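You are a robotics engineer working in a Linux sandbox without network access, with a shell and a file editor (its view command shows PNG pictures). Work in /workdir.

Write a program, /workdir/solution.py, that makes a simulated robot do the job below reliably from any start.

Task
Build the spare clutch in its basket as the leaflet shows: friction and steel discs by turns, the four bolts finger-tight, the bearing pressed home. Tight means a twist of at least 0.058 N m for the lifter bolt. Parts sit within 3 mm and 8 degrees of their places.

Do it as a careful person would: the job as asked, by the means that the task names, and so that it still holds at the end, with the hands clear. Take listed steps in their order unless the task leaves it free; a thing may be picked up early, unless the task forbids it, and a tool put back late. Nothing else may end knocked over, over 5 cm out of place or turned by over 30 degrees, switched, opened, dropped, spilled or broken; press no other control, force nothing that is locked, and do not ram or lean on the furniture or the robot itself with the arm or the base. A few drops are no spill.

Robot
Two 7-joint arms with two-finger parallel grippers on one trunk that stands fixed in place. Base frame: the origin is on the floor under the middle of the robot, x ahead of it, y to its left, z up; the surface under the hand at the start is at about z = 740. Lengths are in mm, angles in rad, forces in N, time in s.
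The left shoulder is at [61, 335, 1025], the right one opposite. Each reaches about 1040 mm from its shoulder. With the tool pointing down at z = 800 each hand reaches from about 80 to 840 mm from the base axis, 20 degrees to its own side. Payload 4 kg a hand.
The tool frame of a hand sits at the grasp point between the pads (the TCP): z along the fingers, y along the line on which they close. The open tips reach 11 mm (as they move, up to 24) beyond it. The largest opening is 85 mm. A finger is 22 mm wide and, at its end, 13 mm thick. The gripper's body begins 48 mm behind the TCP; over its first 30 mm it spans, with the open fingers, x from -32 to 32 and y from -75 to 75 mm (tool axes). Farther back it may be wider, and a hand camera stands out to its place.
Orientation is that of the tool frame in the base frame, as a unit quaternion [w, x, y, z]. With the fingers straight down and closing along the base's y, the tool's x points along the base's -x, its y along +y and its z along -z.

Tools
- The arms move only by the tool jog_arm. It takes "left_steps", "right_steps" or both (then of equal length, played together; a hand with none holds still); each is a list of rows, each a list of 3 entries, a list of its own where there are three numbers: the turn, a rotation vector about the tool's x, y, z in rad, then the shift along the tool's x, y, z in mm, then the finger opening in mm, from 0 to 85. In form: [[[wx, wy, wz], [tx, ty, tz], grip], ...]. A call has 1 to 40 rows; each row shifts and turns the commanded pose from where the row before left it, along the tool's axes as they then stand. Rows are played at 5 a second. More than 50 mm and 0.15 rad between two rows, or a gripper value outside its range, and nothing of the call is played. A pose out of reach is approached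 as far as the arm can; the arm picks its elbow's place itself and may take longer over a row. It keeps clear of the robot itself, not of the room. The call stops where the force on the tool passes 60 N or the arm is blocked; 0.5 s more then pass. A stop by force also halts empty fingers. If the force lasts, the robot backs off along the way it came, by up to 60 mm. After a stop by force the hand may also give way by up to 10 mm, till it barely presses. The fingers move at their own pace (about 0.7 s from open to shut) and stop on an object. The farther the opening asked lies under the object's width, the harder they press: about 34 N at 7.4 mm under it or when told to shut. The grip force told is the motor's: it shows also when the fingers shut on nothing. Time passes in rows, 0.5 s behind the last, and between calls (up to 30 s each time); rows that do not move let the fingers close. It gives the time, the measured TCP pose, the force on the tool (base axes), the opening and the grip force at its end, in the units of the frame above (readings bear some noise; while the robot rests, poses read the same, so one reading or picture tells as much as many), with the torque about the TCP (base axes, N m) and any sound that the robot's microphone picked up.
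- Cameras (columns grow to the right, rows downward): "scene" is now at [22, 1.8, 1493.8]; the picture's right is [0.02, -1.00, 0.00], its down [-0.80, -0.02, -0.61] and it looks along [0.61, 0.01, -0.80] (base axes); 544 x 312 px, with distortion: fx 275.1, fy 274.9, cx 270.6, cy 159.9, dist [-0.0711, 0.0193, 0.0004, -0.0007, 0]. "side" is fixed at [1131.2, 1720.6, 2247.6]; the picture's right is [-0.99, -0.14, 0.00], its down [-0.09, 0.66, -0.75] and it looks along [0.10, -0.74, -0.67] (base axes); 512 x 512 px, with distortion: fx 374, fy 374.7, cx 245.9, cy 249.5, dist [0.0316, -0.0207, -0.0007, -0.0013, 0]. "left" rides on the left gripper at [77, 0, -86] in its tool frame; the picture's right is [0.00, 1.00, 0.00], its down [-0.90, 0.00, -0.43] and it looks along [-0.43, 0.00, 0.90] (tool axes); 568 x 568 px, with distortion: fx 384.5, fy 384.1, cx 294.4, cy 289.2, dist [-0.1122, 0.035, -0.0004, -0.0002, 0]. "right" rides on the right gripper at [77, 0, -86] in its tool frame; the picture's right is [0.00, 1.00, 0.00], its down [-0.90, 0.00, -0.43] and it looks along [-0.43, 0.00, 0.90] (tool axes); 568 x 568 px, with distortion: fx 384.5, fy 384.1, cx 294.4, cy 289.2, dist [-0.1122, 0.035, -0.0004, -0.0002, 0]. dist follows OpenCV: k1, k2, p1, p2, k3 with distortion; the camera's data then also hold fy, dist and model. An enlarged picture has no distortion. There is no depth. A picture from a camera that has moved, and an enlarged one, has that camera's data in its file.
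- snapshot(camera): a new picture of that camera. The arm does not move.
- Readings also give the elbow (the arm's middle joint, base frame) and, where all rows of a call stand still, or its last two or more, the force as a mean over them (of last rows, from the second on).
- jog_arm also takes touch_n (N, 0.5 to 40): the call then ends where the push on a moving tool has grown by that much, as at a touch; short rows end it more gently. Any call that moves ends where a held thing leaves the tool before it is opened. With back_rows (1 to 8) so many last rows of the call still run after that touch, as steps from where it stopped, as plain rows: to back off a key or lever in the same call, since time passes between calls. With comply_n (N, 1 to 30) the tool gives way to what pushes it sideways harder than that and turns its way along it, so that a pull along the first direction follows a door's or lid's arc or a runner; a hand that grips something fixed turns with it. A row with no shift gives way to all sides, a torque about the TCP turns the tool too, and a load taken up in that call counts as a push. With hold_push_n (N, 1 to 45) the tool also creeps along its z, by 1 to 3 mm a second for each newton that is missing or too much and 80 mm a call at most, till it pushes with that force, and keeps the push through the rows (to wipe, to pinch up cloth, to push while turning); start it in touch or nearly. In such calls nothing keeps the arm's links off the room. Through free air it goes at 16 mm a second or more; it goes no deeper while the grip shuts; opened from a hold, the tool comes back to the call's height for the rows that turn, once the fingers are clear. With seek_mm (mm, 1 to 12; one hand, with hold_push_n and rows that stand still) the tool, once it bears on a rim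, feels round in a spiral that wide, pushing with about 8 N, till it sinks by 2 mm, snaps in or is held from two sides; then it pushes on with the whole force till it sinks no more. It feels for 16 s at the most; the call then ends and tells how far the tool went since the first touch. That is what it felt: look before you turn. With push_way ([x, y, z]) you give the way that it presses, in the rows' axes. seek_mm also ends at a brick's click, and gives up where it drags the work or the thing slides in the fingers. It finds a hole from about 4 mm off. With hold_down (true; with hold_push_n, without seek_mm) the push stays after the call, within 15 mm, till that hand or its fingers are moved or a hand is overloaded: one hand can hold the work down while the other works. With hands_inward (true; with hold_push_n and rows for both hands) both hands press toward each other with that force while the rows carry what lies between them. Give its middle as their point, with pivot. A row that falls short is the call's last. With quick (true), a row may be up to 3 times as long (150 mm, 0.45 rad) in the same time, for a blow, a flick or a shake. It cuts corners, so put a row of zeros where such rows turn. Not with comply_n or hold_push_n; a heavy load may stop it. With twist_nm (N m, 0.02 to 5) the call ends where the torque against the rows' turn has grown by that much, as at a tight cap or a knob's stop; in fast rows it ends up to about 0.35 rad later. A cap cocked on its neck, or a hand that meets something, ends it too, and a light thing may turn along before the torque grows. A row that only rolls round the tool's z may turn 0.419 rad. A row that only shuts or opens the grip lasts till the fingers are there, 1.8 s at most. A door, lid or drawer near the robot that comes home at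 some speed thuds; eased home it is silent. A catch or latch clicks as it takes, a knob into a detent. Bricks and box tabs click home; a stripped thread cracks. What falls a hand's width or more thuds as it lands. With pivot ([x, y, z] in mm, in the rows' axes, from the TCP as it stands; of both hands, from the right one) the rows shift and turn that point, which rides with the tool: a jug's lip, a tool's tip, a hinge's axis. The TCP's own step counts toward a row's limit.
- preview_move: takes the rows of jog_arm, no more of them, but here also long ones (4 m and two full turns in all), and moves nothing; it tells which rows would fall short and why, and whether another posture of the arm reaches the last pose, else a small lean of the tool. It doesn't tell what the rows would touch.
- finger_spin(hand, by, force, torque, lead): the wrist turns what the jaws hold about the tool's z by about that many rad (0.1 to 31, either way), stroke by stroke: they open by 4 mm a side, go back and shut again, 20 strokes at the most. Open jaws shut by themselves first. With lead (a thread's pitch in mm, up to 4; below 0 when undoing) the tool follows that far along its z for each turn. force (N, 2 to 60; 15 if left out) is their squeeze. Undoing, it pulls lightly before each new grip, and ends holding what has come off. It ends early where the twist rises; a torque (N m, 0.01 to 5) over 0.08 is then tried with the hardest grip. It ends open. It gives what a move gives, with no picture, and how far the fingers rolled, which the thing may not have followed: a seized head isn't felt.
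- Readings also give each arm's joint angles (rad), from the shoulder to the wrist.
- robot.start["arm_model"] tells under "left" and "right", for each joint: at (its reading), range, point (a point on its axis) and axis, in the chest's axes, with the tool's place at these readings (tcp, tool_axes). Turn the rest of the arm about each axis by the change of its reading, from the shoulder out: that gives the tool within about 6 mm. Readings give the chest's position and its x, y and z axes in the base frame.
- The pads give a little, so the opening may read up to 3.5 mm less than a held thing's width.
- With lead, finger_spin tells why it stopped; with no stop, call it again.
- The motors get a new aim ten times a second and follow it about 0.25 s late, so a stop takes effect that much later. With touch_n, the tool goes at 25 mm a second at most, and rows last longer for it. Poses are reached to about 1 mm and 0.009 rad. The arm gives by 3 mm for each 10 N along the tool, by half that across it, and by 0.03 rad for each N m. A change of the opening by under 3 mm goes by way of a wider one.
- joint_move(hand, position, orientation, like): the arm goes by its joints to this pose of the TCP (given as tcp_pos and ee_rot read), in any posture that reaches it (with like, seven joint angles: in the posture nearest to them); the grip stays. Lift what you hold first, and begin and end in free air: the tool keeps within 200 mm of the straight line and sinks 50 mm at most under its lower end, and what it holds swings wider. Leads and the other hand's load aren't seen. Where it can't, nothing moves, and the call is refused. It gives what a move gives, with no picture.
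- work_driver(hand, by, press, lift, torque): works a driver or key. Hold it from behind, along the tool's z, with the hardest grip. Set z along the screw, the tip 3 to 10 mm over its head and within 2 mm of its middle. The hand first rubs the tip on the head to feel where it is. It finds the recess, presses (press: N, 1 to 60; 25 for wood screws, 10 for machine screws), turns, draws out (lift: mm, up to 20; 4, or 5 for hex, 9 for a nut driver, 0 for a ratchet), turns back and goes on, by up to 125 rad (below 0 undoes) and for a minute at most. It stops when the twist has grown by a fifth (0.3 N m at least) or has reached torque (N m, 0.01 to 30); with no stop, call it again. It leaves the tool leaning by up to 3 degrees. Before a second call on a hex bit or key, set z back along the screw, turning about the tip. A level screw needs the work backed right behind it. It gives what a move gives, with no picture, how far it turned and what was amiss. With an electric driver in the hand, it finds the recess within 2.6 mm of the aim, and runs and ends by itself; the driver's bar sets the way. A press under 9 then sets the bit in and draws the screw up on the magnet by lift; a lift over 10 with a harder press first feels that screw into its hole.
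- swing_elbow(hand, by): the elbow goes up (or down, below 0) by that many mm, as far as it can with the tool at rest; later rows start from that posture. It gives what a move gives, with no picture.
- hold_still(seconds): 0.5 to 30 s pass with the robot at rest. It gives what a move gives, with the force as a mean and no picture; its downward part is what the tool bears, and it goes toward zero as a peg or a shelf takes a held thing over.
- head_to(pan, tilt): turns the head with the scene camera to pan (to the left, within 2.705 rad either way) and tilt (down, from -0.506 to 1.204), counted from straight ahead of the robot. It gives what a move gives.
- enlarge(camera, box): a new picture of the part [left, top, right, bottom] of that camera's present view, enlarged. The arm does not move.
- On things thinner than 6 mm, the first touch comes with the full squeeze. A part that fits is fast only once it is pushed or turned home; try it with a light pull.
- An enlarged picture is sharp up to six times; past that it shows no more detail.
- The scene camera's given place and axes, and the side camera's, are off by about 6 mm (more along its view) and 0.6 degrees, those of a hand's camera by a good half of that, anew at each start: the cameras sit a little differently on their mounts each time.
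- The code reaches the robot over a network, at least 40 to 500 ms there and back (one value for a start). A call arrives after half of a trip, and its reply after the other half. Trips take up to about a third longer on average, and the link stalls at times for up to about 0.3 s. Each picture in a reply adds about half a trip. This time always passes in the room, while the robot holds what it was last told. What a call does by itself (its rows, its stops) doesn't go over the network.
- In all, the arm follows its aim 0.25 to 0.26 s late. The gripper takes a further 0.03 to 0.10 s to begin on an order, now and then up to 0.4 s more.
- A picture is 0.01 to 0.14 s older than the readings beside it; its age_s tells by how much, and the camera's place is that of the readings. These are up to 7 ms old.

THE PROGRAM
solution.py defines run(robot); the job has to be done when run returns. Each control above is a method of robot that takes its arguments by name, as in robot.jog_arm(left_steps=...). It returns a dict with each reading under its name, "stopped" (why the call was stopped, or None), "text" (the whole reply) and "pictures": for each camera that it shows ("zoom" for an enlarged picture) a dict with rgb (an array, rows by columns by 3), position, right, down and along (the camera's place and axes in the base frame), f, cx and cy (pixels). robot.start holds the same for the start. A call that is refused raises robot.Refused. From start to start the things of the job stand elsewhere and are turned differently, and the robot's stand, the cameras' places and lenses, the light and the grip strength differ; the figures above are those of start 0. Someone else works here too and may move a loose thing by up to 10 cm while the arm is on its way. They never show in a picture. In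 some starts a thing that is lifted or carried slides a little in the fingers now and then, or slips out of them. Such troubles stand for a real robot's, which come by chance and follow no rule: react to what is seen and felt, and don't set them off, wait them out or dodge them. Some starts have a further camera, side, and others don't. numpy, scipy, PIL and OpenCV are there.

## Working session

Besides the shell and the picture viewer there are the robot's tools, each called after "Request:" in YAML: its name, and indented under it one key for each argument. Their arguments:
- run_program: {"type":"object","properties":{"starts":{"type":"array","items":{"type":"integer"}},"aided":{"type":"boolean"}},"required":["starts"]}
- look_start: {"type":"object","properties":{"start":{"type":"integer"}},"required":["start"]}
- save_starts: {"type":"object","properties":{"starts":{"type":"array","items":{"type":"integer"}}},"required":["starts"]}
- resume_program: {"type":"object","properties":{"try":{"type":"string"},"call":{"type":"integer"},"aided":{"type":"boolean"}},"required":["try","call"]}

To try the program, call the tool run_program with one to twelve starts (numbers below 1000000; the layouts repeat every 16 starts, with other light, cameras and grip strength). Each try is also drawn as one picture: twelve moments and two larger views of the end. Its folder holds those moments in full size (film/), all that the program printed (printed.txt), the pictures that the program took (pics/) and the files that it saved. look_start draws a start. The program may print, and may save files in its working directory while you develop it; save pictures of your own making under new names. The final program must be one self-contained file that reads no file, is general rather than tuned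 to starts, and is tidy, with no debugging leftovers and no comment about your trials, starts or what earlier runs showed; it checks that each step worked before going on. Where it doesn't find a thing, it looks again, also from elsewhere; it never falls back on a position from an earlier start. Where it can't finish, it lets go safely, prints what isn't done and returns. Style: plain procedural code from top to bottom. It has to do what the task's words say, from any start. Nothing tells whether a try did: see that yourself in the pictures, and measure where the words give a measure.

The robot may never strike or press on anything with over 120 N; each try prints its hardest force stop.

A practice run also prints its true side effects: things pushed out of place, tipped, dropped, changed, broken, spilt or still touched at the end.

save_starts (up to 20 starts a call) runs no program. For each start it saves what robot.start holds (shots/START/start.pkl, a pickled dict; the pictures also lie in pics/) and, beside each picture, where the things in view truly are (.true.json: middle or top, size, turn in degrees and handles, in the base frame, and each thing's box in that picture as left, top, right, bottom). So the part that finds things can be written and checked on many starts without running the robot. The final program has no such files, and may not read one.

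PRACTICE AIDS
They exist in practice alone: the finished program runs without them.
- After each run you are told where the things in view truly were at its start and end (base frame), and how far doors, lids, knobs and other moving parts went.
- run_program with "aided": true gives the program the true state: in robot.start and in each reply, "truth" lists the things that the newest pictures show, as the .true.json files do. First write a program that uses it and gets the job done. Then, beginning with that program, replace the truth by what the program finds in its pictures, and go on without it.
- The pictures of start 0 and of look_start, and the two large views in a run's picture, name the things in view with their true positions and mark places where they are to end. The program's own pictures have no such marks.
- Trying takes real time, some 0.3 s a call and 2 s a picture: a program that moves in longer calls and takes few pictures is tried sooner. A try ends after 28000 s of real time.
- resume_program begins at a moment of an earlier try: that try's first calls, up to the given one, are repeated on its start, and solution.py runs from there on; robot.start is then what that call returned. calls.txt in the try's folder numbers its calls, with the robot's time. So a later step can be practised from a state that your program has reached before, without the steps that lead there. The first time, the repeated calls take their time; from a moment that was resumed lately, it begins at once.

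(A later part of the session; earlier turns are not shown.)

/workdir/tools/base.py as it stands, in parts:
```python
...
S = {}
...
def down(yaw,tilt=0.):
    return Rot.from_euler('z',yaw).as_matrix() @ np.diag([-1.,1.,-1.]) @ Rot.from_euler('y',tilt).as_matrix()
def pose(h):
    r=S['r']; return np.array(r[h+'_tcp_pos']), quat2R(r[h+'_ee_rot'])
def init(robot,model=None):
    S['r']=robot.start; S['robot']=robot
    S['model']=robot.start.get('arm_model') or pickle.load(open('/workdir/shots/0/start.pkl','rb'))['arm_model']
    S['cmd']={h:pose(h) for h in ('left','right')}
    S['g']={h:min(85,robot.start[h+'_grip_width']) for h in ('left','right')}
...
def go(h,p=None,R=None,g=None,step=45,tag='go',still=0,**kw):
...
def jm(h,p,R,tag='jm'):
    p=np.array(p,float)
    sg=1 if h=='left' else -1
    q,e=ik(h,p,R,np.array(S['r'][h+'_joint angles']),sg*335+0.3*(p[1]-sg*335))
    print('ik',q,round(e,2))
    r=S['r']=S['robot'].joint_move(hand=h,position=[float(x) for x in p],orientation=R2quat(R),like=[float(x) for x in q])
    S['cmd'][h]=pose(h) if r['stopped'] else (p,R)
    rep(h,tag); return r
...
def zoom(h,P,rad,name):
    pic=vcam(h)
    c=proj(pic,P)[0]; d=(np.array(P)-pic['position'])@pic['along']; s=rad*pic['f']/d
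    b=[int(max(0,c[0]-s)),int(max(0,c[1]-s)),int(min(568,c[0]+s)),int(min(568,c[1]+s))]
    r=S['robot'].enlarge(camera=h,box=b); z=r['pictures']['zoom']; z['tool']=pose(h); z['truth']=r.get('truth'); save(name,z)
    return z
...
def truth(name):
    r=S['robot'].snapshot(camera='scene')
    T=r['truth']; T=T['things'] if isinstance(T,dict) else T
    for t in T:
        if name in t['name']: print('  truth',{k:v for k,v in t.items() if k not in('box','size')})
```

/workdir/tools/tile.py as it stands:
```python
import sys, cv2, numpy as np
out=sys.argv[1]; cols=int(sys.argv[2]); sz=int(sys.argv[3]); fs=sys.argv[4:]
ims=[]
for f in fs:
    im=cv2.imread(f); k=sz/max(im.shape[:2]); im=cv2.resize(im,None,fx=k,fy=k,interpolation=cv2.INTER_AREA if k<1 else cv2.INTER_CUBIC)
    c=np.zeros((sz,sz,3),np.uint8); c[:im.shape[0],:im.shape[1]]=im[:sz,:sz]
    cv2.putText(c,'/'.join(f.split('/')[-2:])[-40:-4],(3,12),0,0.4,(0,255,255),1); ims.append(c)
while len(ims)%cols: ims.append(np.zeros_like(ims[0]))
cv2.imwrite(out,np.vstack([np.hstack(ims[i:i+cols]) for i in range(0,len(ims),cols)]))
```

```bash
cd /workdir; R=$(ls -d runs/*|tail -1); echo $R; cat $R/printed.txt | head -60; python3 tools/tile.py out/a.png 4 450 $R/{fing85,fing62,fing20,fing0,fing_side,hand_a,hand_b,hand_c,own85,own62,own20,own0}.png
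```

```text
runs/005_start0
ik [ 0.31  0.91 -0.48  1.03  0.22  1.39  2.15] 0.0
jm l p [539.9  11.1 893.7] err [-0.   -0.42 -0.21] rerr [ 1.29  2.75 -1.63] F [-0.2, -0.8, -0.9] M [0.02, 0.01, 0.04] w 85.1 0.0 el [378.3, 237.5, 1281.7] q [ 0.3   0.92 -0.5   1.02  0.23  1.4   2.14]  t 2.7
ik [ 0.36  0.76 -0.37  1.3   0.19  1.07  0.86] 0.0
jm l p [535.3   4.2 893.8] err [ 0.3   0.46 -0.05] rerr [-1.89  0.    0.8 ] F [-0.8, 0.5, 0.1] M [0.03, 0.01, 0.0] w 85.1 0.0 el [328.1, 234.5, 1333.2] q [ 0.36  0.75 -0.35  1.3   0.18  1.07  0.87]  t 9.0
ik [ 0.28  1.09 -0.75  0.77  0.51  1.59 -0.77] 0.0
jm l p [574.5   9.6 886.8] err [-0.13 -0.34 -0.12] rerr [-0.6  -3.65 -4.38] F [-0.5, 0.2, 0.1] M [0.02, -0.01, 0.03] w 85.1 0.0 el [415.5, 229.6, 1227.7] q [ 0.29  1.08 -0.72  0.78  0.49  1.58 -0.76]  t 16.2
ik [ 0.31  0.89 -0.68  1.17  0.6   1.34 -2.54] 0.0
jm l p [535.   16.1 893.8] err [-0.08 -0.16 -0.05] rerr [-0.93  0.71 -1.74] F [-0.2, -0.8, 0.0] M [-0.01, 0.04, -0.01] w 85.1 0.2 el [369.6, 238.2, 1293.7] q [ 0.32  0.89 -0.68  1.17  0.59  1.34 -2.54]  t 23.9
ik [ 0.33  0.65 -0.04  1.54 -0.34  0.87 -1.71] 0.0
jm l p [535.9  60.  882.7] err [ 0.28 -0.1   0.27] rerr [-2.4  -0.7  -1.81] F [1.1, -0.6, 0.1] M [-0.02, 0.02, 0.01] w 85.1 0.0 el [300.3, 250.9, 1361.8] q [ 0.34  0.65 -0.03  1.54 -0.35  0.88 -1.7 ]  t 28.7
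ik [ 0.33  0.85 -0.53  1.17  0.41  1.23 -0.84] 0.0
jm l p [552.9  10.3 892.9] err [0.3  0.33 0.24] rerr [-4.    0.   -0.41] F [0.3, 0.5, 0.5] M [0.01, -0.01, 0.0] w 85.1 0.1 el [356.5, 233.0, 1308.7] q [ 0.34  0.84 -0.5   1.17  0.38  1.22 -0.82]  t 34.0
ik [ 0.31  0.6  -0.27  1.55  0.18  1.02  0.94] 0.0
jm l p [499.9 100.3 900.4] err [-0.1  0.3  0.4] rerr [ 2.83 -0.   -2.03] F [0.6, -0.1, 0.4] M [-0.01, 0.03, 0.01] w 85.1 0.0 el [288.5, 269.3, 1373.9] q [ 0.29  0.6  -0.3   1.54  0.2   1.03  0.92]  t 41.6
go l p [500.7 100.1 899.4] err [ 0.4  0.1 -0.6] rerr [ 2.83 -0.   -2.03] F [0.5, 0.2, -0.3] M [-0.01, 0.0, 0.01] w 85.1 0.1 el [291.9, 267.2, 1373.2] q [ 0.29  0.61 -0.3   1.54  0.2   1.02  0.92]  t 42.7
go l p [500.7 100.  899.5] err [ 0.1  0.  -0.5] rerr [ 2.83 -0.   -2.03] F [0.1, -0.5, 0.1] M [-0.03, 0.0, -0.02] w 85.1 0.0 el [291.9, 267.2, 1373.2] q [ 0.29  0.61 -0.3   1.54  0.2   1.02  0.92]  t 43.7
go l p [500.6 100.  899.5] err [-0.3  0.  -0.5] rerr [ 2.83 -0.   -2.03] F [0.7, 0.6, -0.1] M [-0.01, 0.03, 0.01] w 85.1 0.1 el [291.9, 267.2, 1373.2] q [ 0.29  0.61 -0.3   1.54  0.2   1.02  0.92]  t 44.7
go l p [500.7 100.  899.5] err [ 0.1  0.  -0.5] rerr [ 2.83 -0.   -2.03] F [0.1, 0.9, -0.1] M [0.01, -0.03, 0.0] w 85.1 0.1 el [291.9, 267.2, 1373.2] q [ 0.29  0.61 -0.3   1.54  0.2   1.02  0.92]  t 45.8
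go l p [500.6 100.  899.5] err [ 0.3  0.  -0.5] rerr [ 2.83 -0.   -2.03] F [0.6, -0.6, 0.0] M [0.03, -0.03, -0.03] w 85.1 0.1 el [291.9, 267.2, 1373.2] q [ 0.29  0.61 -0.3   1.54  0.2   1.02  0.92]  t 46.9
go l p [500.7 100.  899.5] err [ 0.4 -0.5 -0.5] rerr [ 2.83 -0.   -2.03] F [0.7, -0.1, 0.2] M [-0.02, 0.0, 0.01] w 85.1 0.1 el [291.9, 267.2, 1373.2] q [ 0.29  0.61 -0.3   1.54  0.2   1.02  0.92]  t 47.9
go l p [500.7 100.  899.5] err [ 0.4  0.  -0.5] rerr [ 2.83 -0.   -2.03] F [0.0, -0.1, 0.3] M [0.02, -0.04, 0.0] w 85.1 0.0 el [291.9, 267.2, 1373.2] q [ 0.29  0.61 -0.3   1.54  0.2   1.02  0.92]  t 49.0
go l p [500.4 100.1 859. ] err [ 0.1  0.1 -1. ] rerr [ 2.83 -0.   -2.03] F [-0.5, 0.5, -0.1] M [0.02, -0.03, 0.0] w 85.1 0.1 el [306.9, 258.4, 1357.6] q [ 0.31  0.66 -0.27  1.59  0.21  0.92  0.92]  t 50.0
go l p [499.  100.2 898. ] err [-1.3  0.2 -2. ] rerr [-0.   -2.83  0.8 ] F [0.1, -0.5, -0.2] M [0.01, -0.01, 0.05] w 85.1 0.0 el [286.8, 263.5, 1374.7] q [ 0.3   0.6  -0.28  1.55  0.19  1.01  0.93]  t 51.1
go l p [560.2 101.2 897.4] err [-0.1  1.2 -2.6] rerr [1.42 4.24 0.8 ] F [0.4, 0.1, -0.3] M [0.0, 0.02, 0.02] w 85.1 0.1 el [328.0, 258.4, 1341.8] q [ 0.28  0.72 -0.27  1.33  0.2   1.12  1.  ]  t 52.4
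go l p [500.8  99.3 899.9] err [ 0.5 -0.7 -0.1] rerr [ 1.41 -4.24  0.8 ] F [-1.1, -0.5, 0.6] M [-0.02, 0.0, -0.02] w 85.1 0.1 el [289.2, 265.6, 1370.8] q [ 0.3   0.6  -0.28  1.54  0.19  1.02  0.93]  t 53.6
hold l p [501.2  99.2 899.8] err [ 0.9 -0.8 -0.2] rerr [ 2.83 -0.    0.8 ] F [0.4, 0.0, -0.5] M [-0.01, -0.02, -0.03] w 85.1 0.1 el [289.9, 264.8, 1373.2] q [ 0.3   0.61 -0.28  1.54  0.19  1.03  0.93]  t 56.4
go l p [500.3  99.5 900.4] err [ 0.  -0.5  0.4] rerr [ 2.   -0.14 -0.59] F [1.2, 0.3, 0.4] M [0.05, 0.05, -0.03] w 85.1 0.1 el [259.7, 217.0, 1376.9] q [ 0.53  0.58  0.08  1.55 -0.05  1.01 -0.3 ]  t 59.5
go l p [500.3  99.7 900. ] err [ 0.  -0.3  0. ] rerr [ 1.39 -4.25  1.07] F [0.8, 0.1, 0.3] M [0.04, -0.01, 0.03] w 85.1 0.0 el [232.3, 160.1, 1366.1] q [ 0.8   0.61  0.51  1.57 -0.33  1.04 -1.76]  t 63.0
go l p [499.2 100.1 899.7] err [-1.1  0.1 -0.3] rerr [ 3.85 -2.28 -4.59] F [0.1, 0.3, -0.4] M [0.0, -0.01, -0.02] w 85.1 0.0 el [261.0, 218.7, 1377.2] q [ 0.53  0.58  0.08  1.56 -0.04  1.01 -0.29]  t 66.4
go l p [500.  100.  900.3] err [-0.3  0.   0.3] rerr [-1.42 -4.24 -2.03] F [0.3, 0.6, -0.6] M [-0.02, -0.01, -0.01] w 85.1 0.0 el [289.6, 271.1, 1373.7] q [ 0.29  0.6  -0.3   1.55  0.2   1.02  0.93]  t 69.5
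ik [ 0.32  0.74  0.42  1.89  1.68 -1.41  2.57] 0.0
jm r p [500.1 -38.4 935.9] err [ 0.21 -0.02 -0.31] rerr [-3.64 -0.47 -1.15] F [1.4, -0.3, 0.5] M [-0.02, -0.02, 0.02] w 85.0 0.1 el [331.2, -241.2, 1334.9] q [ 0.33  0.74  0.45  1.89  1.67 -1.42  2.57]  t 80.5
go l p [499.9 100.  900.4] err [-0.4  0.   0.4] rerr [-1.42 -4.24 -0.62] F [0.4, 0.5, -0.2] M [0.02, 0.0, -0.01] w 85.1 0.0 el [289.6, 271.1, 1373.7] q [ 0.29  0.6  -0.3   1.55  0.2   1.02  0.93]  t 81.5
go l p [499.9 100.  900.4] err [-0.4  0.   0.4] rerr [-1.42 -4.24 -0.62] F [-0.5, 0.0, -0.3] M [0.02, -0.01, 0.01] w 62.3 0.0 el [289.6, 271.1, 1373.7] q [ 0.29  0.6  -0.3   1.55  0.2   1.02  0.93]  t 83.8
go l p [499.9 100.  900.4] err [-0.4  0.   0.4] rerr [-1.42 -4.24 -0.62] F [0.5, 0.0, 0.3] M [0.0, 0.02, -0.01] w 20.0 0.0 el [289.6, 271.1, 1373.7] q [ 0.29  0.6  -0.3   1.55  0.2   1.02  0.93]  t 86.3
go l p [499.9 100.  900.4] err [-0.4  0.   0.4] rerr [-1.42 -4.24 -0.62] F [0.2, -0.3, 1.1] M [-0.03, -0.01, 0.02] w 0.0 26.5 el [289.6, 271.1, 1373.7] q [ 0.29  0.6  -0.3   1.55  0.2   1.02  0.93]  t 88.6
go l p [500.4 100.5 901.1] err [0.1 0.5 1.1] rerr [-4.    0.    5.59] F [0.7, -0.3, -0.4] M [-0.05, 0.04, 0.01] w 62.8 0.0 el [258.2, 217.3, 1379.1] q [ 0.54  0.58  0.1   1.56 -0.07  1.01 -0.42]  t 93.4
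go l p [501.  100.  900.2] err [0.7 0.  0.2] rerr [0.   2.83 5.22] F [-0.4, 0.2, -0.6] M [-0.05, 0.01, 0.0] w 85.3 0.1 el [236.6, 157.0, 1367.6] q [ 0.81  0.62  0.53  1.56 -0.34  1.06 -1.76]  t 97.8
time_s: 97.8
left_tcp_pos: [501.0, 100.0, 900.2]
left_ee_rot: [-0.001, 0.706, 0.708, -0.001]
left_force: [-0.4, 0.2, -0.6]
left_moment: [-0.05, 0.01, 0.0]
left_grip_width: 85.3
left_grasp_force: 0.1
left_joint angles: [0.806, 0.618, 0.531, 1.56, -0.344, 1.061, -1.758]
left_elbow: [236.6, 157.0, 1367.6]
right_tcp_pos: [500.3, -38.6, 935.7]
right_ee_rot: [0.371, -0.602, 0.603, 0.37]
right_force: [0.7, -0.8, -0.4]
right_moment: [-0.04, -0.02, 0.01]
right_grip_width: 85.0
right_grasp_force: 0.0
right_joint angles: [0.328, 0.745, 0.44, 1.887, 1.667, -1.424, 2.576]
right_elbow: [334.7, -242.3, 1329.8]
left joints allow a turn about the tool's z of: [5.934, -1.92]
chest position: [0.1, 0.1, 1024.8]
chest axes: [[1.0, 0.0, 0.0], [0.0, 1.0, 0.0], [0.0, 0.0, 1.0]]
head pan, tilt: [0.023, 0.92]
```

View /workdir/out/a.png

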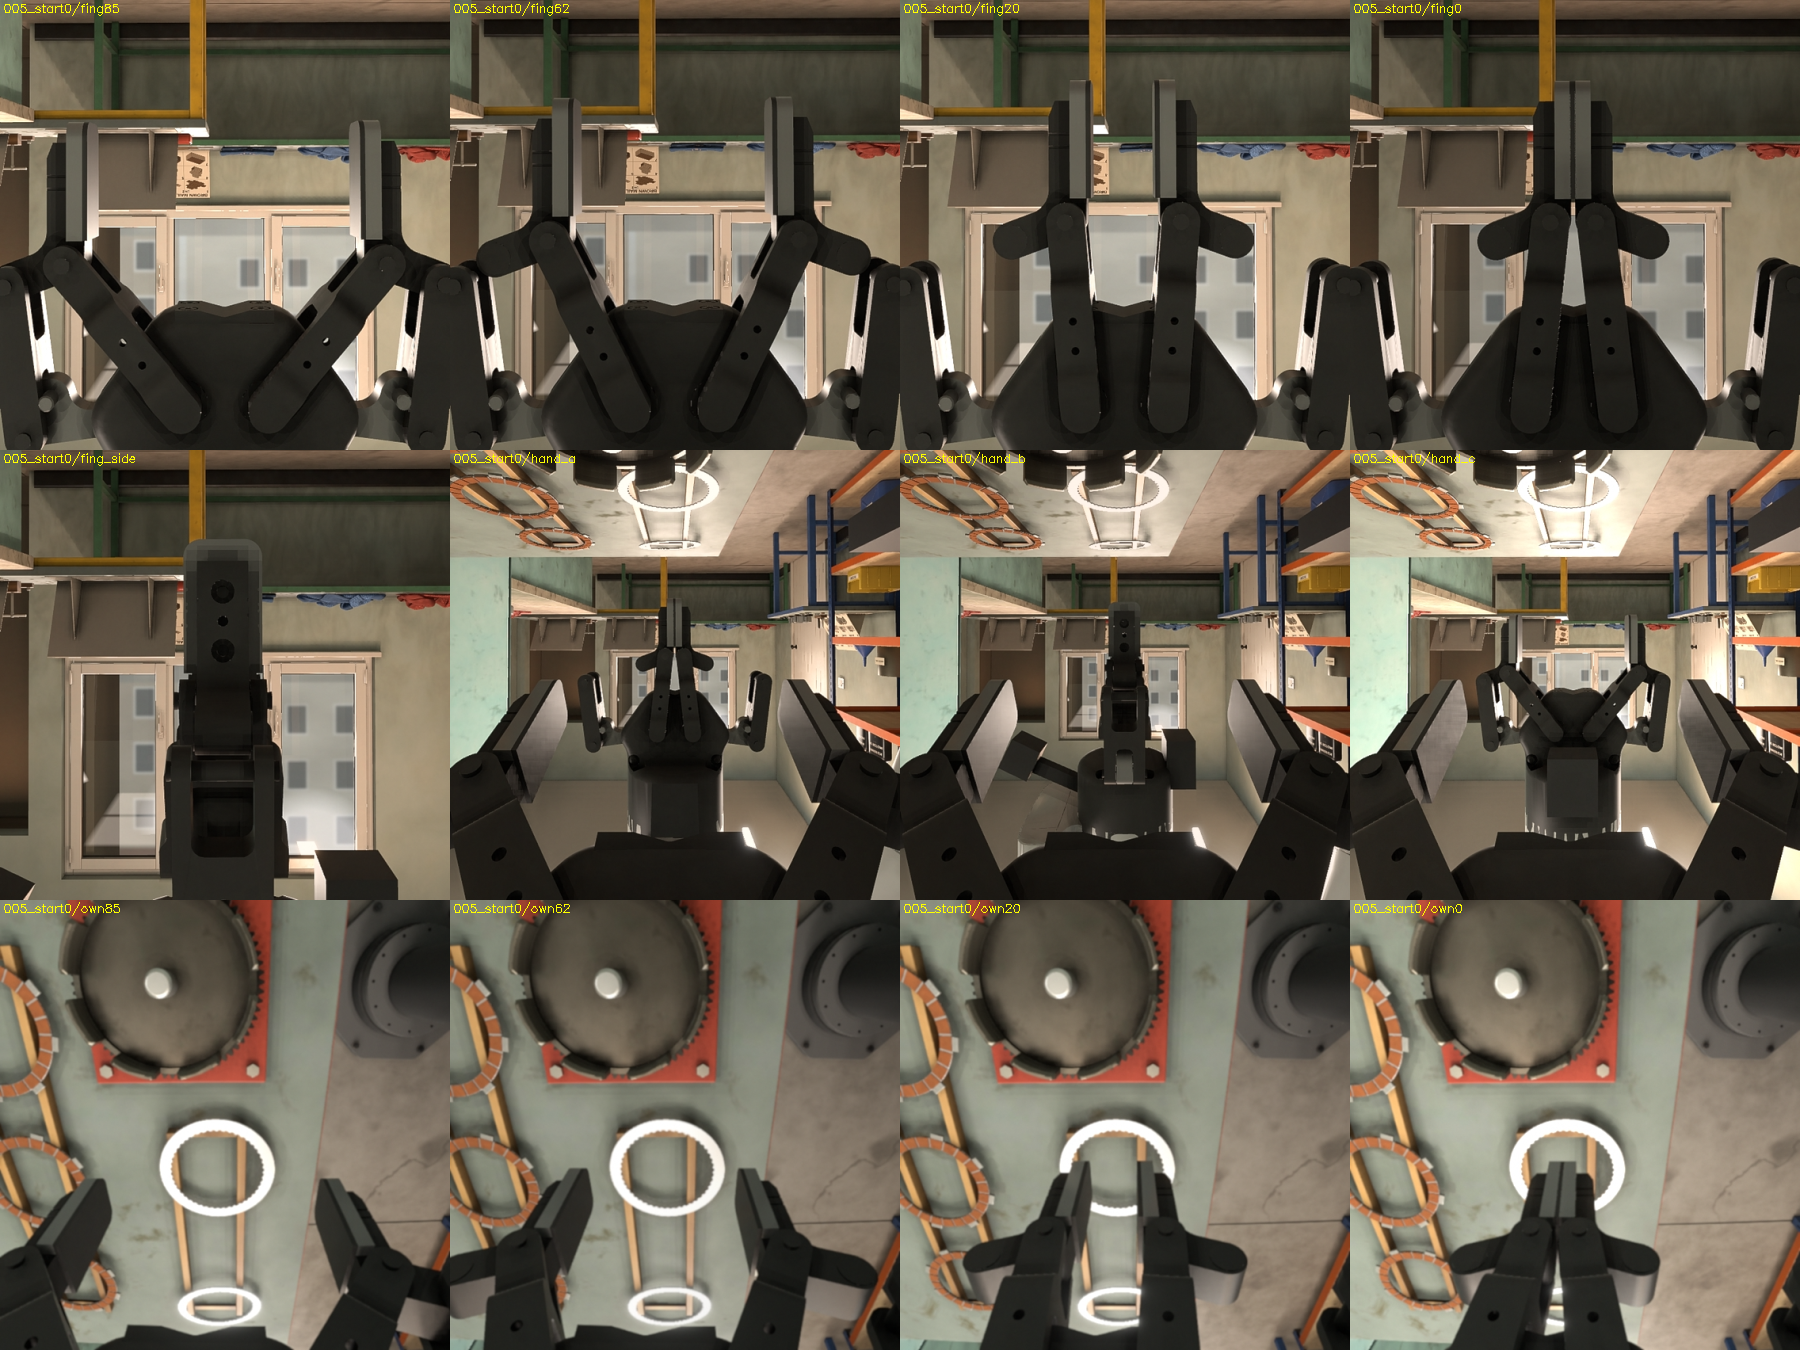

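```bash
cd /workdir; cat >> tools/base.py <<'E'
def tip(w): return 24-57+np.sqrt(57**2-(w/2-6)**2)
def fine(h,p,R=None,n=4,tol=0.25):
    p=np.array(p,float); R=S['cmd'][h][1] if R is None else R
    for i in range(n):
        pm,Rm=pose(h); e=p-pm
        if np.linalg.norm(e[:2])<tol and abs(e[2])<2*tol: break
        go(h,S['cmd'][h][0]+e,tag='fine',still=1); print('      -> miss',pose(h)[0]-p)
def rel(h,d,**kw): return go(h,S['cmd'][h][0]+np.array(d,float),**kw)
E
cat tools/base.py > solution.py; cat >> solution.py <<'E'
def run(robot):
    init(robot)
    B=np.array([535,10,0.]); D=np.radians
    jm('left',[480,300,950],down(D(180)))
    h='right'
    P=np.array([485,-167,0.]); z=780-18+tip(64)
    jm(h,P+[0,0,z+50],down(D(208)))
    go(h,P+[0,0,z],g=78,step=20,still=1); fine(h,P+[0,0,z])
    go(h,g=0)
    go(h,P+[0,0,z+75],step=25)
    zoom(h,pose(h)[0]+[0,0,-30],75,'post_held')
    go(h,B+[0,0,z+66],down(D(225)),still=1); fine(h,B+[0,0,z+66])
    zoom(h,pose(h)[0]+[0,0,-30],90,'post_above')
    rel(h,[0,0,-32],step=4,touch_n=8)
    go(h,g=78); rel(h,[0,0,50]); truth('post')
    zoom(h,B+[0,0,790],80,'post_in')
    go(h,[500,-200,950])
    h='left'
    P=np.array([685,50,0.]); z=750+tip(71)
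    go(h,P+[0,0,z+60],down(D(180-11)),g=60)
    go(h,P+[0,0,z],step=20,still=1); fine(h,P+[0,0,z])
    zoom(h,P+[0,0,753],80,'f_before')
    go(h,g=76); go(h,g=80)
    zoom(h,P+[0,0,753],80,'f_grip')
    go(h,P+[0,0,z+85],step=25); truth('fric')
    zoom(h,pose(h)[0]+[0,0,-15],80,'f_held')
    go(h,B+[0,0,z+85],down(D(180))); truth('fric')
    go(h,B+[0,0,z+52],still=1,step=15); fine(h,B+[0,0,z+52])
    zoom(h,pose(h)[0]+[0,0,-15],80,'f_above')
    rel(h,[0,0,-22],step=3,touch_n=6); truth('fric')
    go(h,g=62); rel(h,[0,0,60]); truth('fric')
    zoom(h,B+[0,0,790],80,'f_in')
    P=np.array([506,178,0.]); z=750+tip(70)
    go(h,P+[0,0,z+70],down(D(180)),g=60)
    go(h,P+[0,0,z],step=20,still=1); fine(h,P+[0,0,z])
    go(h,g=80)
    go(h,P+[0,0,z+85],step=25); truth('steel')
    zoom(h,pose(h)[0]+[0,0,-15],80,'s_held')
    go(h,B+[0,0,z+85],down(D(180)))
    go(h,B+[0,0,z+52],still=1,step=15); fine(h,B+[0,0,z+52])
    rel(h,[0,0,-22],step=3,touch_n=6); truth('steel')
    go(h,g=62); rel(h,[0,0,60]); truth('steel')
    zoom(h,B+[0,0,790],80,'s_in')
E
```

```text
(no output)
```

Request:
run_program:
  starts: [0]
  aided: true

```text
start 0: the program ran to its end; ended at 102 s after 67 calls; force stops 0; side effects: none; picture: runs/006_start0/film.png
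truly, at the start (base frame, mm): four-post plate middle [485.0, -167.0, 760.0], turned -17.0 degrees; friction disc middle [685.0, 340.0, 753.0], turned -68.0 degrees; plain steel disc middle [509.0, 388.0, 749.0], turned -80.0 degrees; friction disc middle [685.0, 195.0, 753.0], turned -62.0 degrees; plain steel disc middle [506.0, 178.0, 753.0], turned -91.0 degrees; friction disc middle [685.0, 50.0, 753.0], turned -56.0 degrees; clutch centre middle [643.0, -123.0, 752.0], turned 21.0 degrees; lifter plate middle [786.0, -278.0, 744.0], turned -130.0 degrees; clutch spring middle [492.0, -268.0, 756.0], turned -57.0 degrees; clutch spring middle [682.0, -256.0, 756.0], turned 116.0 degrees; clutch spring middle [434.0, -307.0, 756.0], turned 55.0 degrees; clutch spring middle [707.0, -407.0, 756.0], turned 109.0 degrees; lifter bolt middle [424.0, -397.0, 751.0], turned 94.0 degrees; lifter bolt middle [506.0, -428.0, 751.0], turned 153.0 degrees; lifter bolt middle [640.0, -391.0, 751.0], turned 147.0 degrees; lifter bolt middle [582.0, -275.0, 751.0], turned 125.0 degrees
truly, at the end (base frame, mm): four-post plate middle [508.0, 26.0, 820.0], turned -26.0 degrees; friction disc middle [685.0, 340.0, 753.0], turned -68.0 degrees; plain steel disc middle [509.0, 388.0, 749.0], turned -80.0 degrees; friction disc middle [685.0, 195.0, 753.0], turned -62.0 degrees; plain steel disc middle [540.0, 17.0, 811.0], turned -77.0 degrees; friction disc middle [519.0, 69.0, 802.0], turned -37.0 degrees; clutch centre middle [643.0, -123.0, 752.0], turned 21.0 degrees; lifter plate middle [786.0, -278.0, 744.0], turned -130.0 degrees; clutch spring middle [492.0, -268.0, 756.0], turned -57.0 degrees; clutch spring middle [682.0, -256.0, 756.0], turned 116.0 degrees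; clutch spring middle [434.0, -307.0, 756.0], turned 55.0 degrees; clutch spring middle [707.0, -407.0, 756.0], turned 109.0 degrees; lifter bolt middle [424.0, -397.0, 751.0], turned 94.0 degrees; lifter bolt middle [640.0, -391.0, 751.0], turned 147.0 degrees; lifter bolt middle [582.0, -275.0, 751.0], turned 125.0 degrees; orange ball bearing middle [692.0, -335.0, 744.0], turned 106.0 degrees
, -0.7, -0.2] M [-0.03, 0.0, -0.03] w 81.0 0.0 el [284.0, 255.4, 1375.7] q [ 0.34  0.6   0.02  1.71 -0.01  0.83 -0.32]  t 89.6
  truth {'name': 'plain steel disc', 'centre': [509.0, 388.0, 749.0], 'yaw': -80.0, 'tilt': 9, 'foot_top_z': [740.0, 758.0]}
  truth {'name': 'plain steel disc', 'centre': [504.0, 181.0, 851.0], 'yaw': -90.0, 'tilt': 2, 'foot_top_z': [847.0, 854.0]}
go l p [535.1   9.7 850.9] err [ 0.1  -0.3  -0.17] rerr [ 4. -0.  4.] F [1.3, -0.3, -0.8] M [0.02, 0.07, 0.01] w 81.0 0.0 el [309.1, 161.8, 1318.2] q [ 0.61  0.8   0.03  1.3  -0.02  1.05 -0.58]  t 92.3
go l p [534.5   9.7 817.7] err [-0.5  -0.3  -0.37] rerr [0. 0. 2.] F [-0.7, -0.2, 0.3] M [0.06, -0.01, -0.02] w 80.3 0.2 el [322.8, 153.5, 1306.5] q [ 0.61  0.84  0.03  1.33 -0.02  0.97 -0.58]  t 94.0
fine l p [535.8  10.  818.8] err [ 0.3  -0.3   0.36] rerr [0. 0. 2.] F [1.3, -0.7, 0.0] M [0.0, -0.02, 0.03] w 80.3 0.0 el [322.8, 153.5, 1306.5] q [ 0.6   0.84  0.03  1.33 -0.02  0.97 -0.57]  t 95.2
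      -> miss [0.8  0.   0.73]
fine l p [534.8  10.  817.7] err [ 0.1  -0.3  -0.01] rerr [0. 0. 2.] F [0.6, 0.2, -0.1] M [0.03, 0.05, 0.0] w 80.3 0.4 el [319.4, 159.6, 1307.0] q [ 0.61  0.84  0.03  1.33 -0.02  0.97 -0.57]  t 96.5
      -> miss [-0.2   0.   -0.37]
go l p [535.2   9.3 817.1] err [0. 0. 0.] rerr [0. 0. 0.] F [-0.1, 0.4, 0.6] M [0.08, -0.06, 0.01] w 80.3 0.5 el [319.4, 152.8, 1304.6] q [ 0.61  0.84  0.03  1.33 -0.02  0.97 -0.58] stopped in row 4 (left hand): the force on the tool changed by as much as was asked; the commanded pose now lies on the row's line, as far along as the tool got t 98.0
  truth {'name': 'plain steel disc', 'centre': [509.0, 388.0, 749.0], 'yaw': -80.0, 'tilt': 9, 'foot_top_z': [740.0, 758.0]}
  truth {'name': 'plain steel disc', 'centre': [537.0, 26.0, 816.0], 'yaw': -81.0, 'tilt': 33, 'foot_top_z': [774.0, 857.0]}
go l p [535.5   8.7 823.1] err [ 0.3 -0.6  6. ] rerr [-1.99 -4.   -2.01] F [1.3, -0.2, 8.8] M [0.07, 0.02, -0.02] w 62.9 1.4 el [321.5, 155.9, 1308.7] q [ 0.61  0.83  0.03  1.33 -0.02  0.97 -0.58]  t 99.9
go l p [534.    9.5 877. ] err [-1.2  0.2 -0.1] rerr [ 0.  0. -2.] F [-0.3, 0.7, -0.6] M [0.0, -0.01, -0.01] w 61.9 0.0 el [299.9, 169.0, 1328.9] q [ 0.61  0.76  0.03  1.28 -0.02  1.1  -0.58]  t 101.1
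  truth {'name': 'plain steel disc', 'centre': [509.0, 388.0, 749.0], 'yaw': -80.0, 'tilt': 9, 'foot_top_z': [740.0, 758.0]}
  truth {'name': 'plain steel disc', 'centre': [540.0, 17.0, 811.0], 'yaw': -77.0, 'tilt': 29, 'foot_top_z': [774.0, 847.0]}
```

```bash
cd /workdir; R=$(ls -d runs/*|tail -1); echo $R; cat $R/printed.txt | sed -e 's/ el \[.*\] q \[[^]]*\]//' | cut -c1-230; python3 tools/tile.py out/a.png 4 450 $R/{post_held,post_above,post_in,f_before,f_grip,f_held,f_above,f_in,s_held,s_in}.png
```

```text
runs/006_start0
ik [ 0.07  0.36  0.01  1.74 -0.    1.04 -0.07] 0.0
jm l p [480.2 300.3 950. ] err [0.2 0.3 0. ] rerr [ 4. -2.  2.] F [-0.3, -0.7, -0.7] M [0.01, 0.0, 0.04] w 85.1 0.0  t 8.9
ik [ 0.21  0.63 -0.23  1.78  0.19  0.76 -0.05] 0.0
jm r p [ 485.  -167.2  829.2] err [ 0.   -0.2  -0.52] rerr [2.91 4.85 2.24] F [0.5, 0.1, 0.7] M [0.01, 0.0, -0.01] w 85.0 0.0  t 18.8
go r p [ 485.1 -167.6  779.2] err [ 0.1  -0.6  -0.52] rerr [-0.97  3.88  4.17] F [-0.4, -0.7, -0.5] M [0.01, 0.02, -0.02] w 78.1 0.0  t 20.4
fine r p [ 484.3 -166.7  779.4] err [-0.6  -0.3  -0.85] rerr [-0.48  1.94  4.17] F [0.9, -0.5, 0.7] M [-0.01, 0.02, 0.0] w 78.6 0.1  t 21.7
      -> miss [-0.7   0.3  -0.32]
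fine r p [ 485.8 -167.5  779.6] err [ 0.2  -0.8  -0.97] rerr [1.46 2.42 2.24] F [0.7, -0.1, -0.3] M [0.03, 0.01, 0.01] w 77.9 0.0  t 22.9
      -> miss [ 0.8  -0.5  -0.12]
fine r p [ 484.7 -166.7  779.7] err [-0.1 -0.5 -1. ] rerr [-0.48  1.94  2.24] F [1.0, -0.6, 0.1] M [-0.02, 0.01, 0.01] w 78.4 0.0  t 24.1
      -> miss [-0.3   0.3  -0.02]
fine r p [ 484.7 -166.8  780.9] err [-0.4  -0.3   0.18] rerr [-0.48  1.94  2.24] F [-0.4, 0.5, -0.2] M [0.03, 0.03, 0.0] w 78.4 0.1  t 25.4
      -> miss [-0.3   0.2   1.18]
go r p [ 484.8 -166.8  780.8] err [-0.3  -0.3   0.08] rerr [-0.48  1.94  2.24] F [1.1, 0.0, 0.0] M [0.05, -0.01, -0.01] w 65.1 33.8  t 27.3
go r p [ 486.5 -166.2  854.9] err [1.5  0.8  0.18] rerr [-0.48  1.94  2.24] F [0.6, 0.2, -1.6] M [-0.01, 0.02, 0.03] w 65.1 33.3  t 28.9
go r p [535.4  10.3 845.3] err [ 0.4   0.3  -0.42] rerr [-1.85 -0.77  0.49] F [-0.4, -0.2, -1.5] M [-0.02, 0.01, -0.02] w 65.1 33.6  t 31.4
fine r p [534.2  10.3 845.4] err [-0.4   0.6  -0.75] rerr [-1.85 -0.77  0.49] F [-0.1, -0.1, -0.8] M [0.01, 0.03, 0.0] w 65.1 33.4  t 32.7
      -> miss [-0.8   0.3  -0.32]
fine r p [535.3  10.2 845.6] err [-0.1   0.8  -0.87] rerr [-1.85 -0.77  0.49] F [0.2, -0.2, -1.9] M [0.02, 0.0, 0.02] w 65.1 34.0  t 33.9
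      -> miss [ 0.3   0.2  -0.12]
fine r p [535.3   9.  846. ] err [ 0.2 -0.2 -0.6] rerr [-1.85 -0.77  0.49] F [0.0, 0.8, -0.8] M [0.03, 0.0, 0.01] w 65.1 33.2  t 35.2
      -> miss [ 0.3  -1.    0.28]
fine r p [535.2  10.  845.5] err [ 0.4  -0.2  -0.82] rerr [-1.85 -0.77  0.49] F [0.6, -0.9, -1.3] M [0.0, 0.02, -0.02] w 65.1 34.0  t 36.4
      -> miss [ 0.2   0.   -0.22]
go r p [534.6  10.8 840.7] err [0. 0. 0.] rerr [0. 0. 0.] F [-1.5, -0.6, 0.0] M [-0.02, 0.0, 0.03] w 65.1 33.7 stopped in row 4 (right hand): the force on the tool changed by as much as was asked; the commanded pose now lies on th
go r p [533.8  10.7 840.8] err [-0.8 -0.1  0.1] rerr [0. 0. 0.] F [0.4, 0.0, 0.2] M [-0.02, -0.01, 0.01] w 78.4 0.1  t 39.9
go r p [534.5  10.4 890.8] err [-0.1 -0.4  0.1] rerr [ 2.61 -1.08  0.  ] F [-0.3, -0.5, -0.4] M [0.0, -0.04, -0.03] w 78.4 0.1  t 41.1
  truth {'name': 'four-post plate', 'centre': [535.0, 10.0, 820.0], 'yaw': 0.0, 'tilt': 1, 'foot_top_z': [799.0, 841.0]}
go r p [ 499.8 -200.9  948.9] err [-0.2 -0.9 -1.1] rerr [ 4.46 -0.32  0.01] F [0.9, 0.4, -0.1] M [-0.02, -0.01, -0.02] w 78.4 0.1  t 44.1
go l p [686.4  50.5 825.8] err [1.4  0.5  0.03] rerr [6.16 1.42 3.79] F [0.4, 0.4, -0.2] M [0.01, 0.01, -0.01] w 60.5 0.2  t 46.6
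go l p [686.2  51.2 765.6] err [ 1.2   1.2  -0.17] rerr [ 3.79 -2.37  5.78] F [-0.8, -0.3, -0.1] M [-0.02, 0.02, 0.02] w 60.5 0.0  t 48.3
fine l p [685.   50.  766.4] err [1.2  1.2  0.46] rerr [ 3.79 -2.37  3.79] F [-0.6, 0.0, -0.6] M [0.0, 0.0, 0.01] w 60.5 0.0  t 49.5
      -> miss [0.   0.   0.63]
fine l p [685.   50.  766.2] err [1.2  1.2  0.88] rerr [ 3.79 -2.37  3.79] F [0.3, -0.3, 0.3] M [-0.01, -0.02, 0.01] w 60.5 0.0  t 50.8
      -> miss [0.   0.   0.43]
go l p [685.1  50.1 766.2] err [1.3  1.3  0.88] rerr [ 5.78 -2.57 -2.37] F [-0.3, 0.4, 0.3] M [-0.01, -0.01, 0.01] w 77.4 0.2  t 57.1
go l p [685.1  50.  766.2] err [1.3  1.2  0.88] rerr [ 5.78 -2.57 -2.37] F [0.7, 1.2, 0.3] M [0.02, 0.0, -0.02] w 82.2 0.0  t 58.7
go l p [686.   51.3 851. ] err [1.   1.3  0.23] rerr [ 5.78 -2.57 -2.37] F [0.5, 0.1, -0.7] M [0.0, 0.02, 0.01] w 82.2 0.0  t 60.9
  truth {'name': 'friction disc', 'centre': [685.0, 340.0, 753.0], 'yaw': -68.0, 'tilt': 0, 'foot_top_z': [752.0, 755.0]}
  truth {'name': 'friction disc', 'centre': [685.0, 195.0, 753.0], 'yaw': -62.0, 'tilt': 0, 'foot_top_z': [752.0, 755.0]}
  truth {'name': 'friction disc', 'centre': [686.0, 51.0, 844.0], 'yaw': -56.0, 'tilt': 0, 'foot_top_z': [843.0, 846.0]}
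go l p [533.7  11.6 849.1] err [-1.3   1.6  -1.67] rerr [ 8. -0.  0.] F [-0.4, 0.2, -0.4] M [0.03, -0.02, 0.01] w 82.2 0.1  t 63.8
  truth {'name': 'friction disc', 'centre': [685.0, 340.0, 753.0], 'yaw': -68.0, 'tilt': 0, 'foot_top_z': [752.0, 755.0]}
  truth {'name': 'friction disc', 'centre': [685.0, 195.0, 753.0], 'yaw': -62.0, 'tilt': 0, 'foot_top_z': [752.0, 755.0]}
  truth {'name': 'friction disc', 'centre': [534.0, 12.0, 842.0], 'yaw': -45.0, 'tilt': 0, 'foot_top_z': [840.0, 844.0]}
go l p [536.8   9.2 820.5] err [ 1.8  -0.8   2.73] rerr [-0. -2. -4.] F [0.6, -2.0, 5.7] M [-0.13, 0.07, 0.01] w 82.2 0.1  t 66.4
fine l p [536.1   9.7 820.1] err [ 2.9  -1.1   5.06] rerr [-2. -6. -2.] F [1.6, -2.6, 7.9] M [-0.13, 0.1, 0.04] w 82.2 0.0  t 67.6
      -> miss [ 1.1  -0.3   2.33]
fine l p [536.    9.8 819.8] err [ 3.9  -1.3   7.08] rerr [-2. -6. -2.] F [1.3, -1.8, 9.9] M [-0.07, 0.03, 0.02] w 82.2 0.1  t 68.9
      -> miss [ 1.   -0.2   2.03]
fine l p [536.    9.9 819.6] err [ 4.9  -1.4   8.91] rerr [ -0. -10.  -2.] F [2.5, -1.4, 13.4] M [0.03, 0.02, -0.01] w 82.4 0.1  t 70.1
      -> miss [ 1.   -0.1   1.83]
fine l p [535.8   9.9 819.3] err [ 5.7  -1.5  10.44] rerr [ -0. -12.  -2.] F [4.2, -2.3, 15.1] M [0.08, -0.01, -0.02] w 82.4 0.2  t 71.4
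      -> miss [ 0.8  -0.1   1.53]
go l p [535.6  10.4 819.8] err [0. 0. 0.] rerr [0. 0. 0.] F [-0.5, -0.1, 2.6] M [0.05, 0.05, -0.01] w 81.5 0.0 stopped in row 3 (left hand): the force on the tool changed by as much as was asked; the commanded pose now lies on the
  truth {'name': 'friction disc', 'centre': [685.0, 340.0, 753.0], 'yaw': -68.0, 'tilt': 0, 'foot_top_z': [752.0, 755.0]}
  truth {'name': 'friction disc', 'centre': [685.0, 195.0, 753.0], 'yaw': -62.0, 'tilt': 0, 'foot_top_z': [752.0, 755.0]}
  truth {'name': 'friction disc', 'centre': [532.0, 19.0, 823.0], 'yaw': -44.0, 'tilt': 26, 'foot_top_z': [787.0, 860.0]}
go l p [537.1  10.2 823.2] err [0. 0. 0.] rerr [0. 0. 0.] F [0.1, -0.3, 1.0] M [0.02, -0.04, 0.0] w 63.0 0.0 stopped in row 1 (left hand): the held thing left the tool; the commanded pose is now the measured one t 75.5
go l p [537.3  11.3 883.7] err [0.2 1.1 0.5] rerr [-2.    0.   -0.01] F [0.1, 0.9, 0.0] M [-0.04, -0.07, 0.02] w 62.4 0.0  t 76.8
  truth {'name': 'friction disc', 'centre': [685.0, 340.0, 753.0], 'yaw': -68.0, 'tilt': 0, 'foot_top_z': [752.0, 755.0]}
  truth {'name': 'friction disc', 'centre': [685.0, 195.0, 753.0], 'yaw': -62.0, 'tilt': 0, 'foot_top_z': [752.0, 755.0]}
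  truth {'name': 'friction disc', 'centre': [535.0, 14.0, 881.0], 'yaw': -41.0, 'tilt': 35, 'foot_top_z': [840.0, 923.0]}
go l p [505.9 176.7 836.3] err [-0.1  -1.3   0.23] rerr [-6. -4.  4.] F [-0.8, -1.1, 0.2] M [0.04, -0.05, -0.02] w 59.6 0.1  t 79.4
go l p [506.7 176.  768.9] err [ 0.7  -2.    2.83] rerr [-14.  -6.   4.] F [-1.2, 0.4, 8.5] M [-0.34, 0.0, -0.04] w 60.0 1.1  t 81.4
fine l p [506.7 176.9 767.3] err [ 1.4  -3.1   4.06] rerr [-18.  -8.   2.] F [0.0, -1.1, 9.4] M [-0.38, 0.0, 0.01] w 60.0 0.2  t 82.6
      -> miss [ 0.7  -1.1   1.23]
fine l p [505.  180.1 762.6] err [ 0.4  -1.    0.59] rerr [-8. -2.  2.] F [0.1, 0.6, 3.9] M [-0.17, 0.05, 0.01] w 60.0 0.2  t 83.9
      -> miss [-1.    2.1  -3.47]
fine l p [505.2 179.2 764. ] err [-0.4   0.2  -1.49] rerr [0. 0. 2.] F [0.1, -0.5, 0.0] M [-0.04, -0.01, -0.01] w 58.9 0.1  t 85.1
      -> miss [-0.8   1.2  -2.07]
fine l p [506.3 177.8 766.6] err [-0.1   0.   -0.96] rerr [-2. -2.  2.] F [0.6, -0.3, 0.3] M [0.02, -0.01, -0.02] w 58.9 0.1  t 86.4
      -> miss [ 0.3  -0.2   0.53]
go l p [506.1 177.9 766.2] err [-0.3   0.1  -1.36] rerr [0. 0. 2.] F [-0.6, -0.5, -0.2] M [0.02, 0.02, -0.04] w 81.0 0.2  t 87.8
go l p [504.4 177.7 851.7] err [-1.6  -0.3   0.63] rerr [-2. -2.  4.] F [1.0, -0.7, -0.2] M [-0.03, 0.0, -0.03] w 81.0 0.0  t 89.6
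  truth {'name': 'plain steel disc', 'centre': [509.0, 388.0, 749.0], 'yaw': -80.0, 'tilt': 9, 'foot_top_z': [740.0, 758.0]}
  truth {'name': 'plain steel disc', 'centre': [504.0, 181.0, 851.0], 'yaw': -90.0, 'tilt': 2, 'foot_top_z': [847.0, 854.0]}
go l p [535.1   9.7 850.9] err [ 0.1  -0.3  -0.17] rerr [ 4. -0.  4.] F [1.3, -0.3, -0.8] M [0.02, 0.07, 0.01] w 81.0 0.0  t 92.3
go l p [534.5   9.7 817.7] err [-0.5  -0.3  -0.37] rerr [0. 0. 2.] F [-0.7, -0.2, 0.3] M [0.06, -0.01, -0.02] w 80.3 0.2  t 94.0
fine l p [535.8  10.  818.8] err [ 0.3  -0.3   0.36] rerr [0. 0. 2.] F [1.3, -0.7, 0.0] M [0.0, -0.02, 0.03] w 80.3 0.0  t 95.2
      -> miss [0.8  0.   0.73]
fine l p [534.8  10.  817.7] err [ 0.1  -0.3  -0.01] rerr [0. 0. 2.] F [0.6, 0.2, -0.1] M [0.03, 0.05, 0.0] w 80.3 0.4  t 96.5
      -> miss [-0.2   0.   -0.37]
go l p [535.2   9.3 817.1] err [0. 0. 0.] rerr [0. 0. 0.] F [-0.1, 0.4, 0.6] M [0.08, -0.06, 0.01] w 80.3 0.5 stopped in row 4 (left hand): the force on the tool changed by as much as was asked; the commanded pose now lies on the 
  truth {'name': 'plain steel disc', 'centre': [509.0, 388.0, 749.0], 'yaw': -80.0, 'tilt': 9, 'foot_top_z': [740.0, 758.0]}
  truth {'name': 'plain steel disc', 'centre': [537.0, 26.0, 816.0], 'yaw': -81.0, 'tilt': 33, 'foot_top_z': [774.0, 857.0]}
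go l p [535.5   8.7 823.1] err [ 0.3 -0.6  6. ] rerr [-1.99 -4.   -2.01] F [1.3, -0.2, 8.8] M [0.07, 0.02, -0.02] w 62.9 1.4  t 99.9
go l p [534.    9.5 877. ] err [-1.2  0.2 -0.1] rerr [ 0.  0. -2.] F [-0.3, 0.7, -0.6] M [0.0, -0.01, -0.01] w 61.9 0.0  t 101.1
  truth {'name': 'plain steel disc', 'centre': [509.0, 388.0, 749.0], 'yaw': -80.0, 'tilt': 9, 'foot_top_z': [740.0, 758.0]}
  truth {'name': 'plain steel disc', 'centre': [540.0, 17.0, 811.0], 'yaw': -77.0, 'tilt': 29, 'foot_top_z': [774.0, 847.0]}
```

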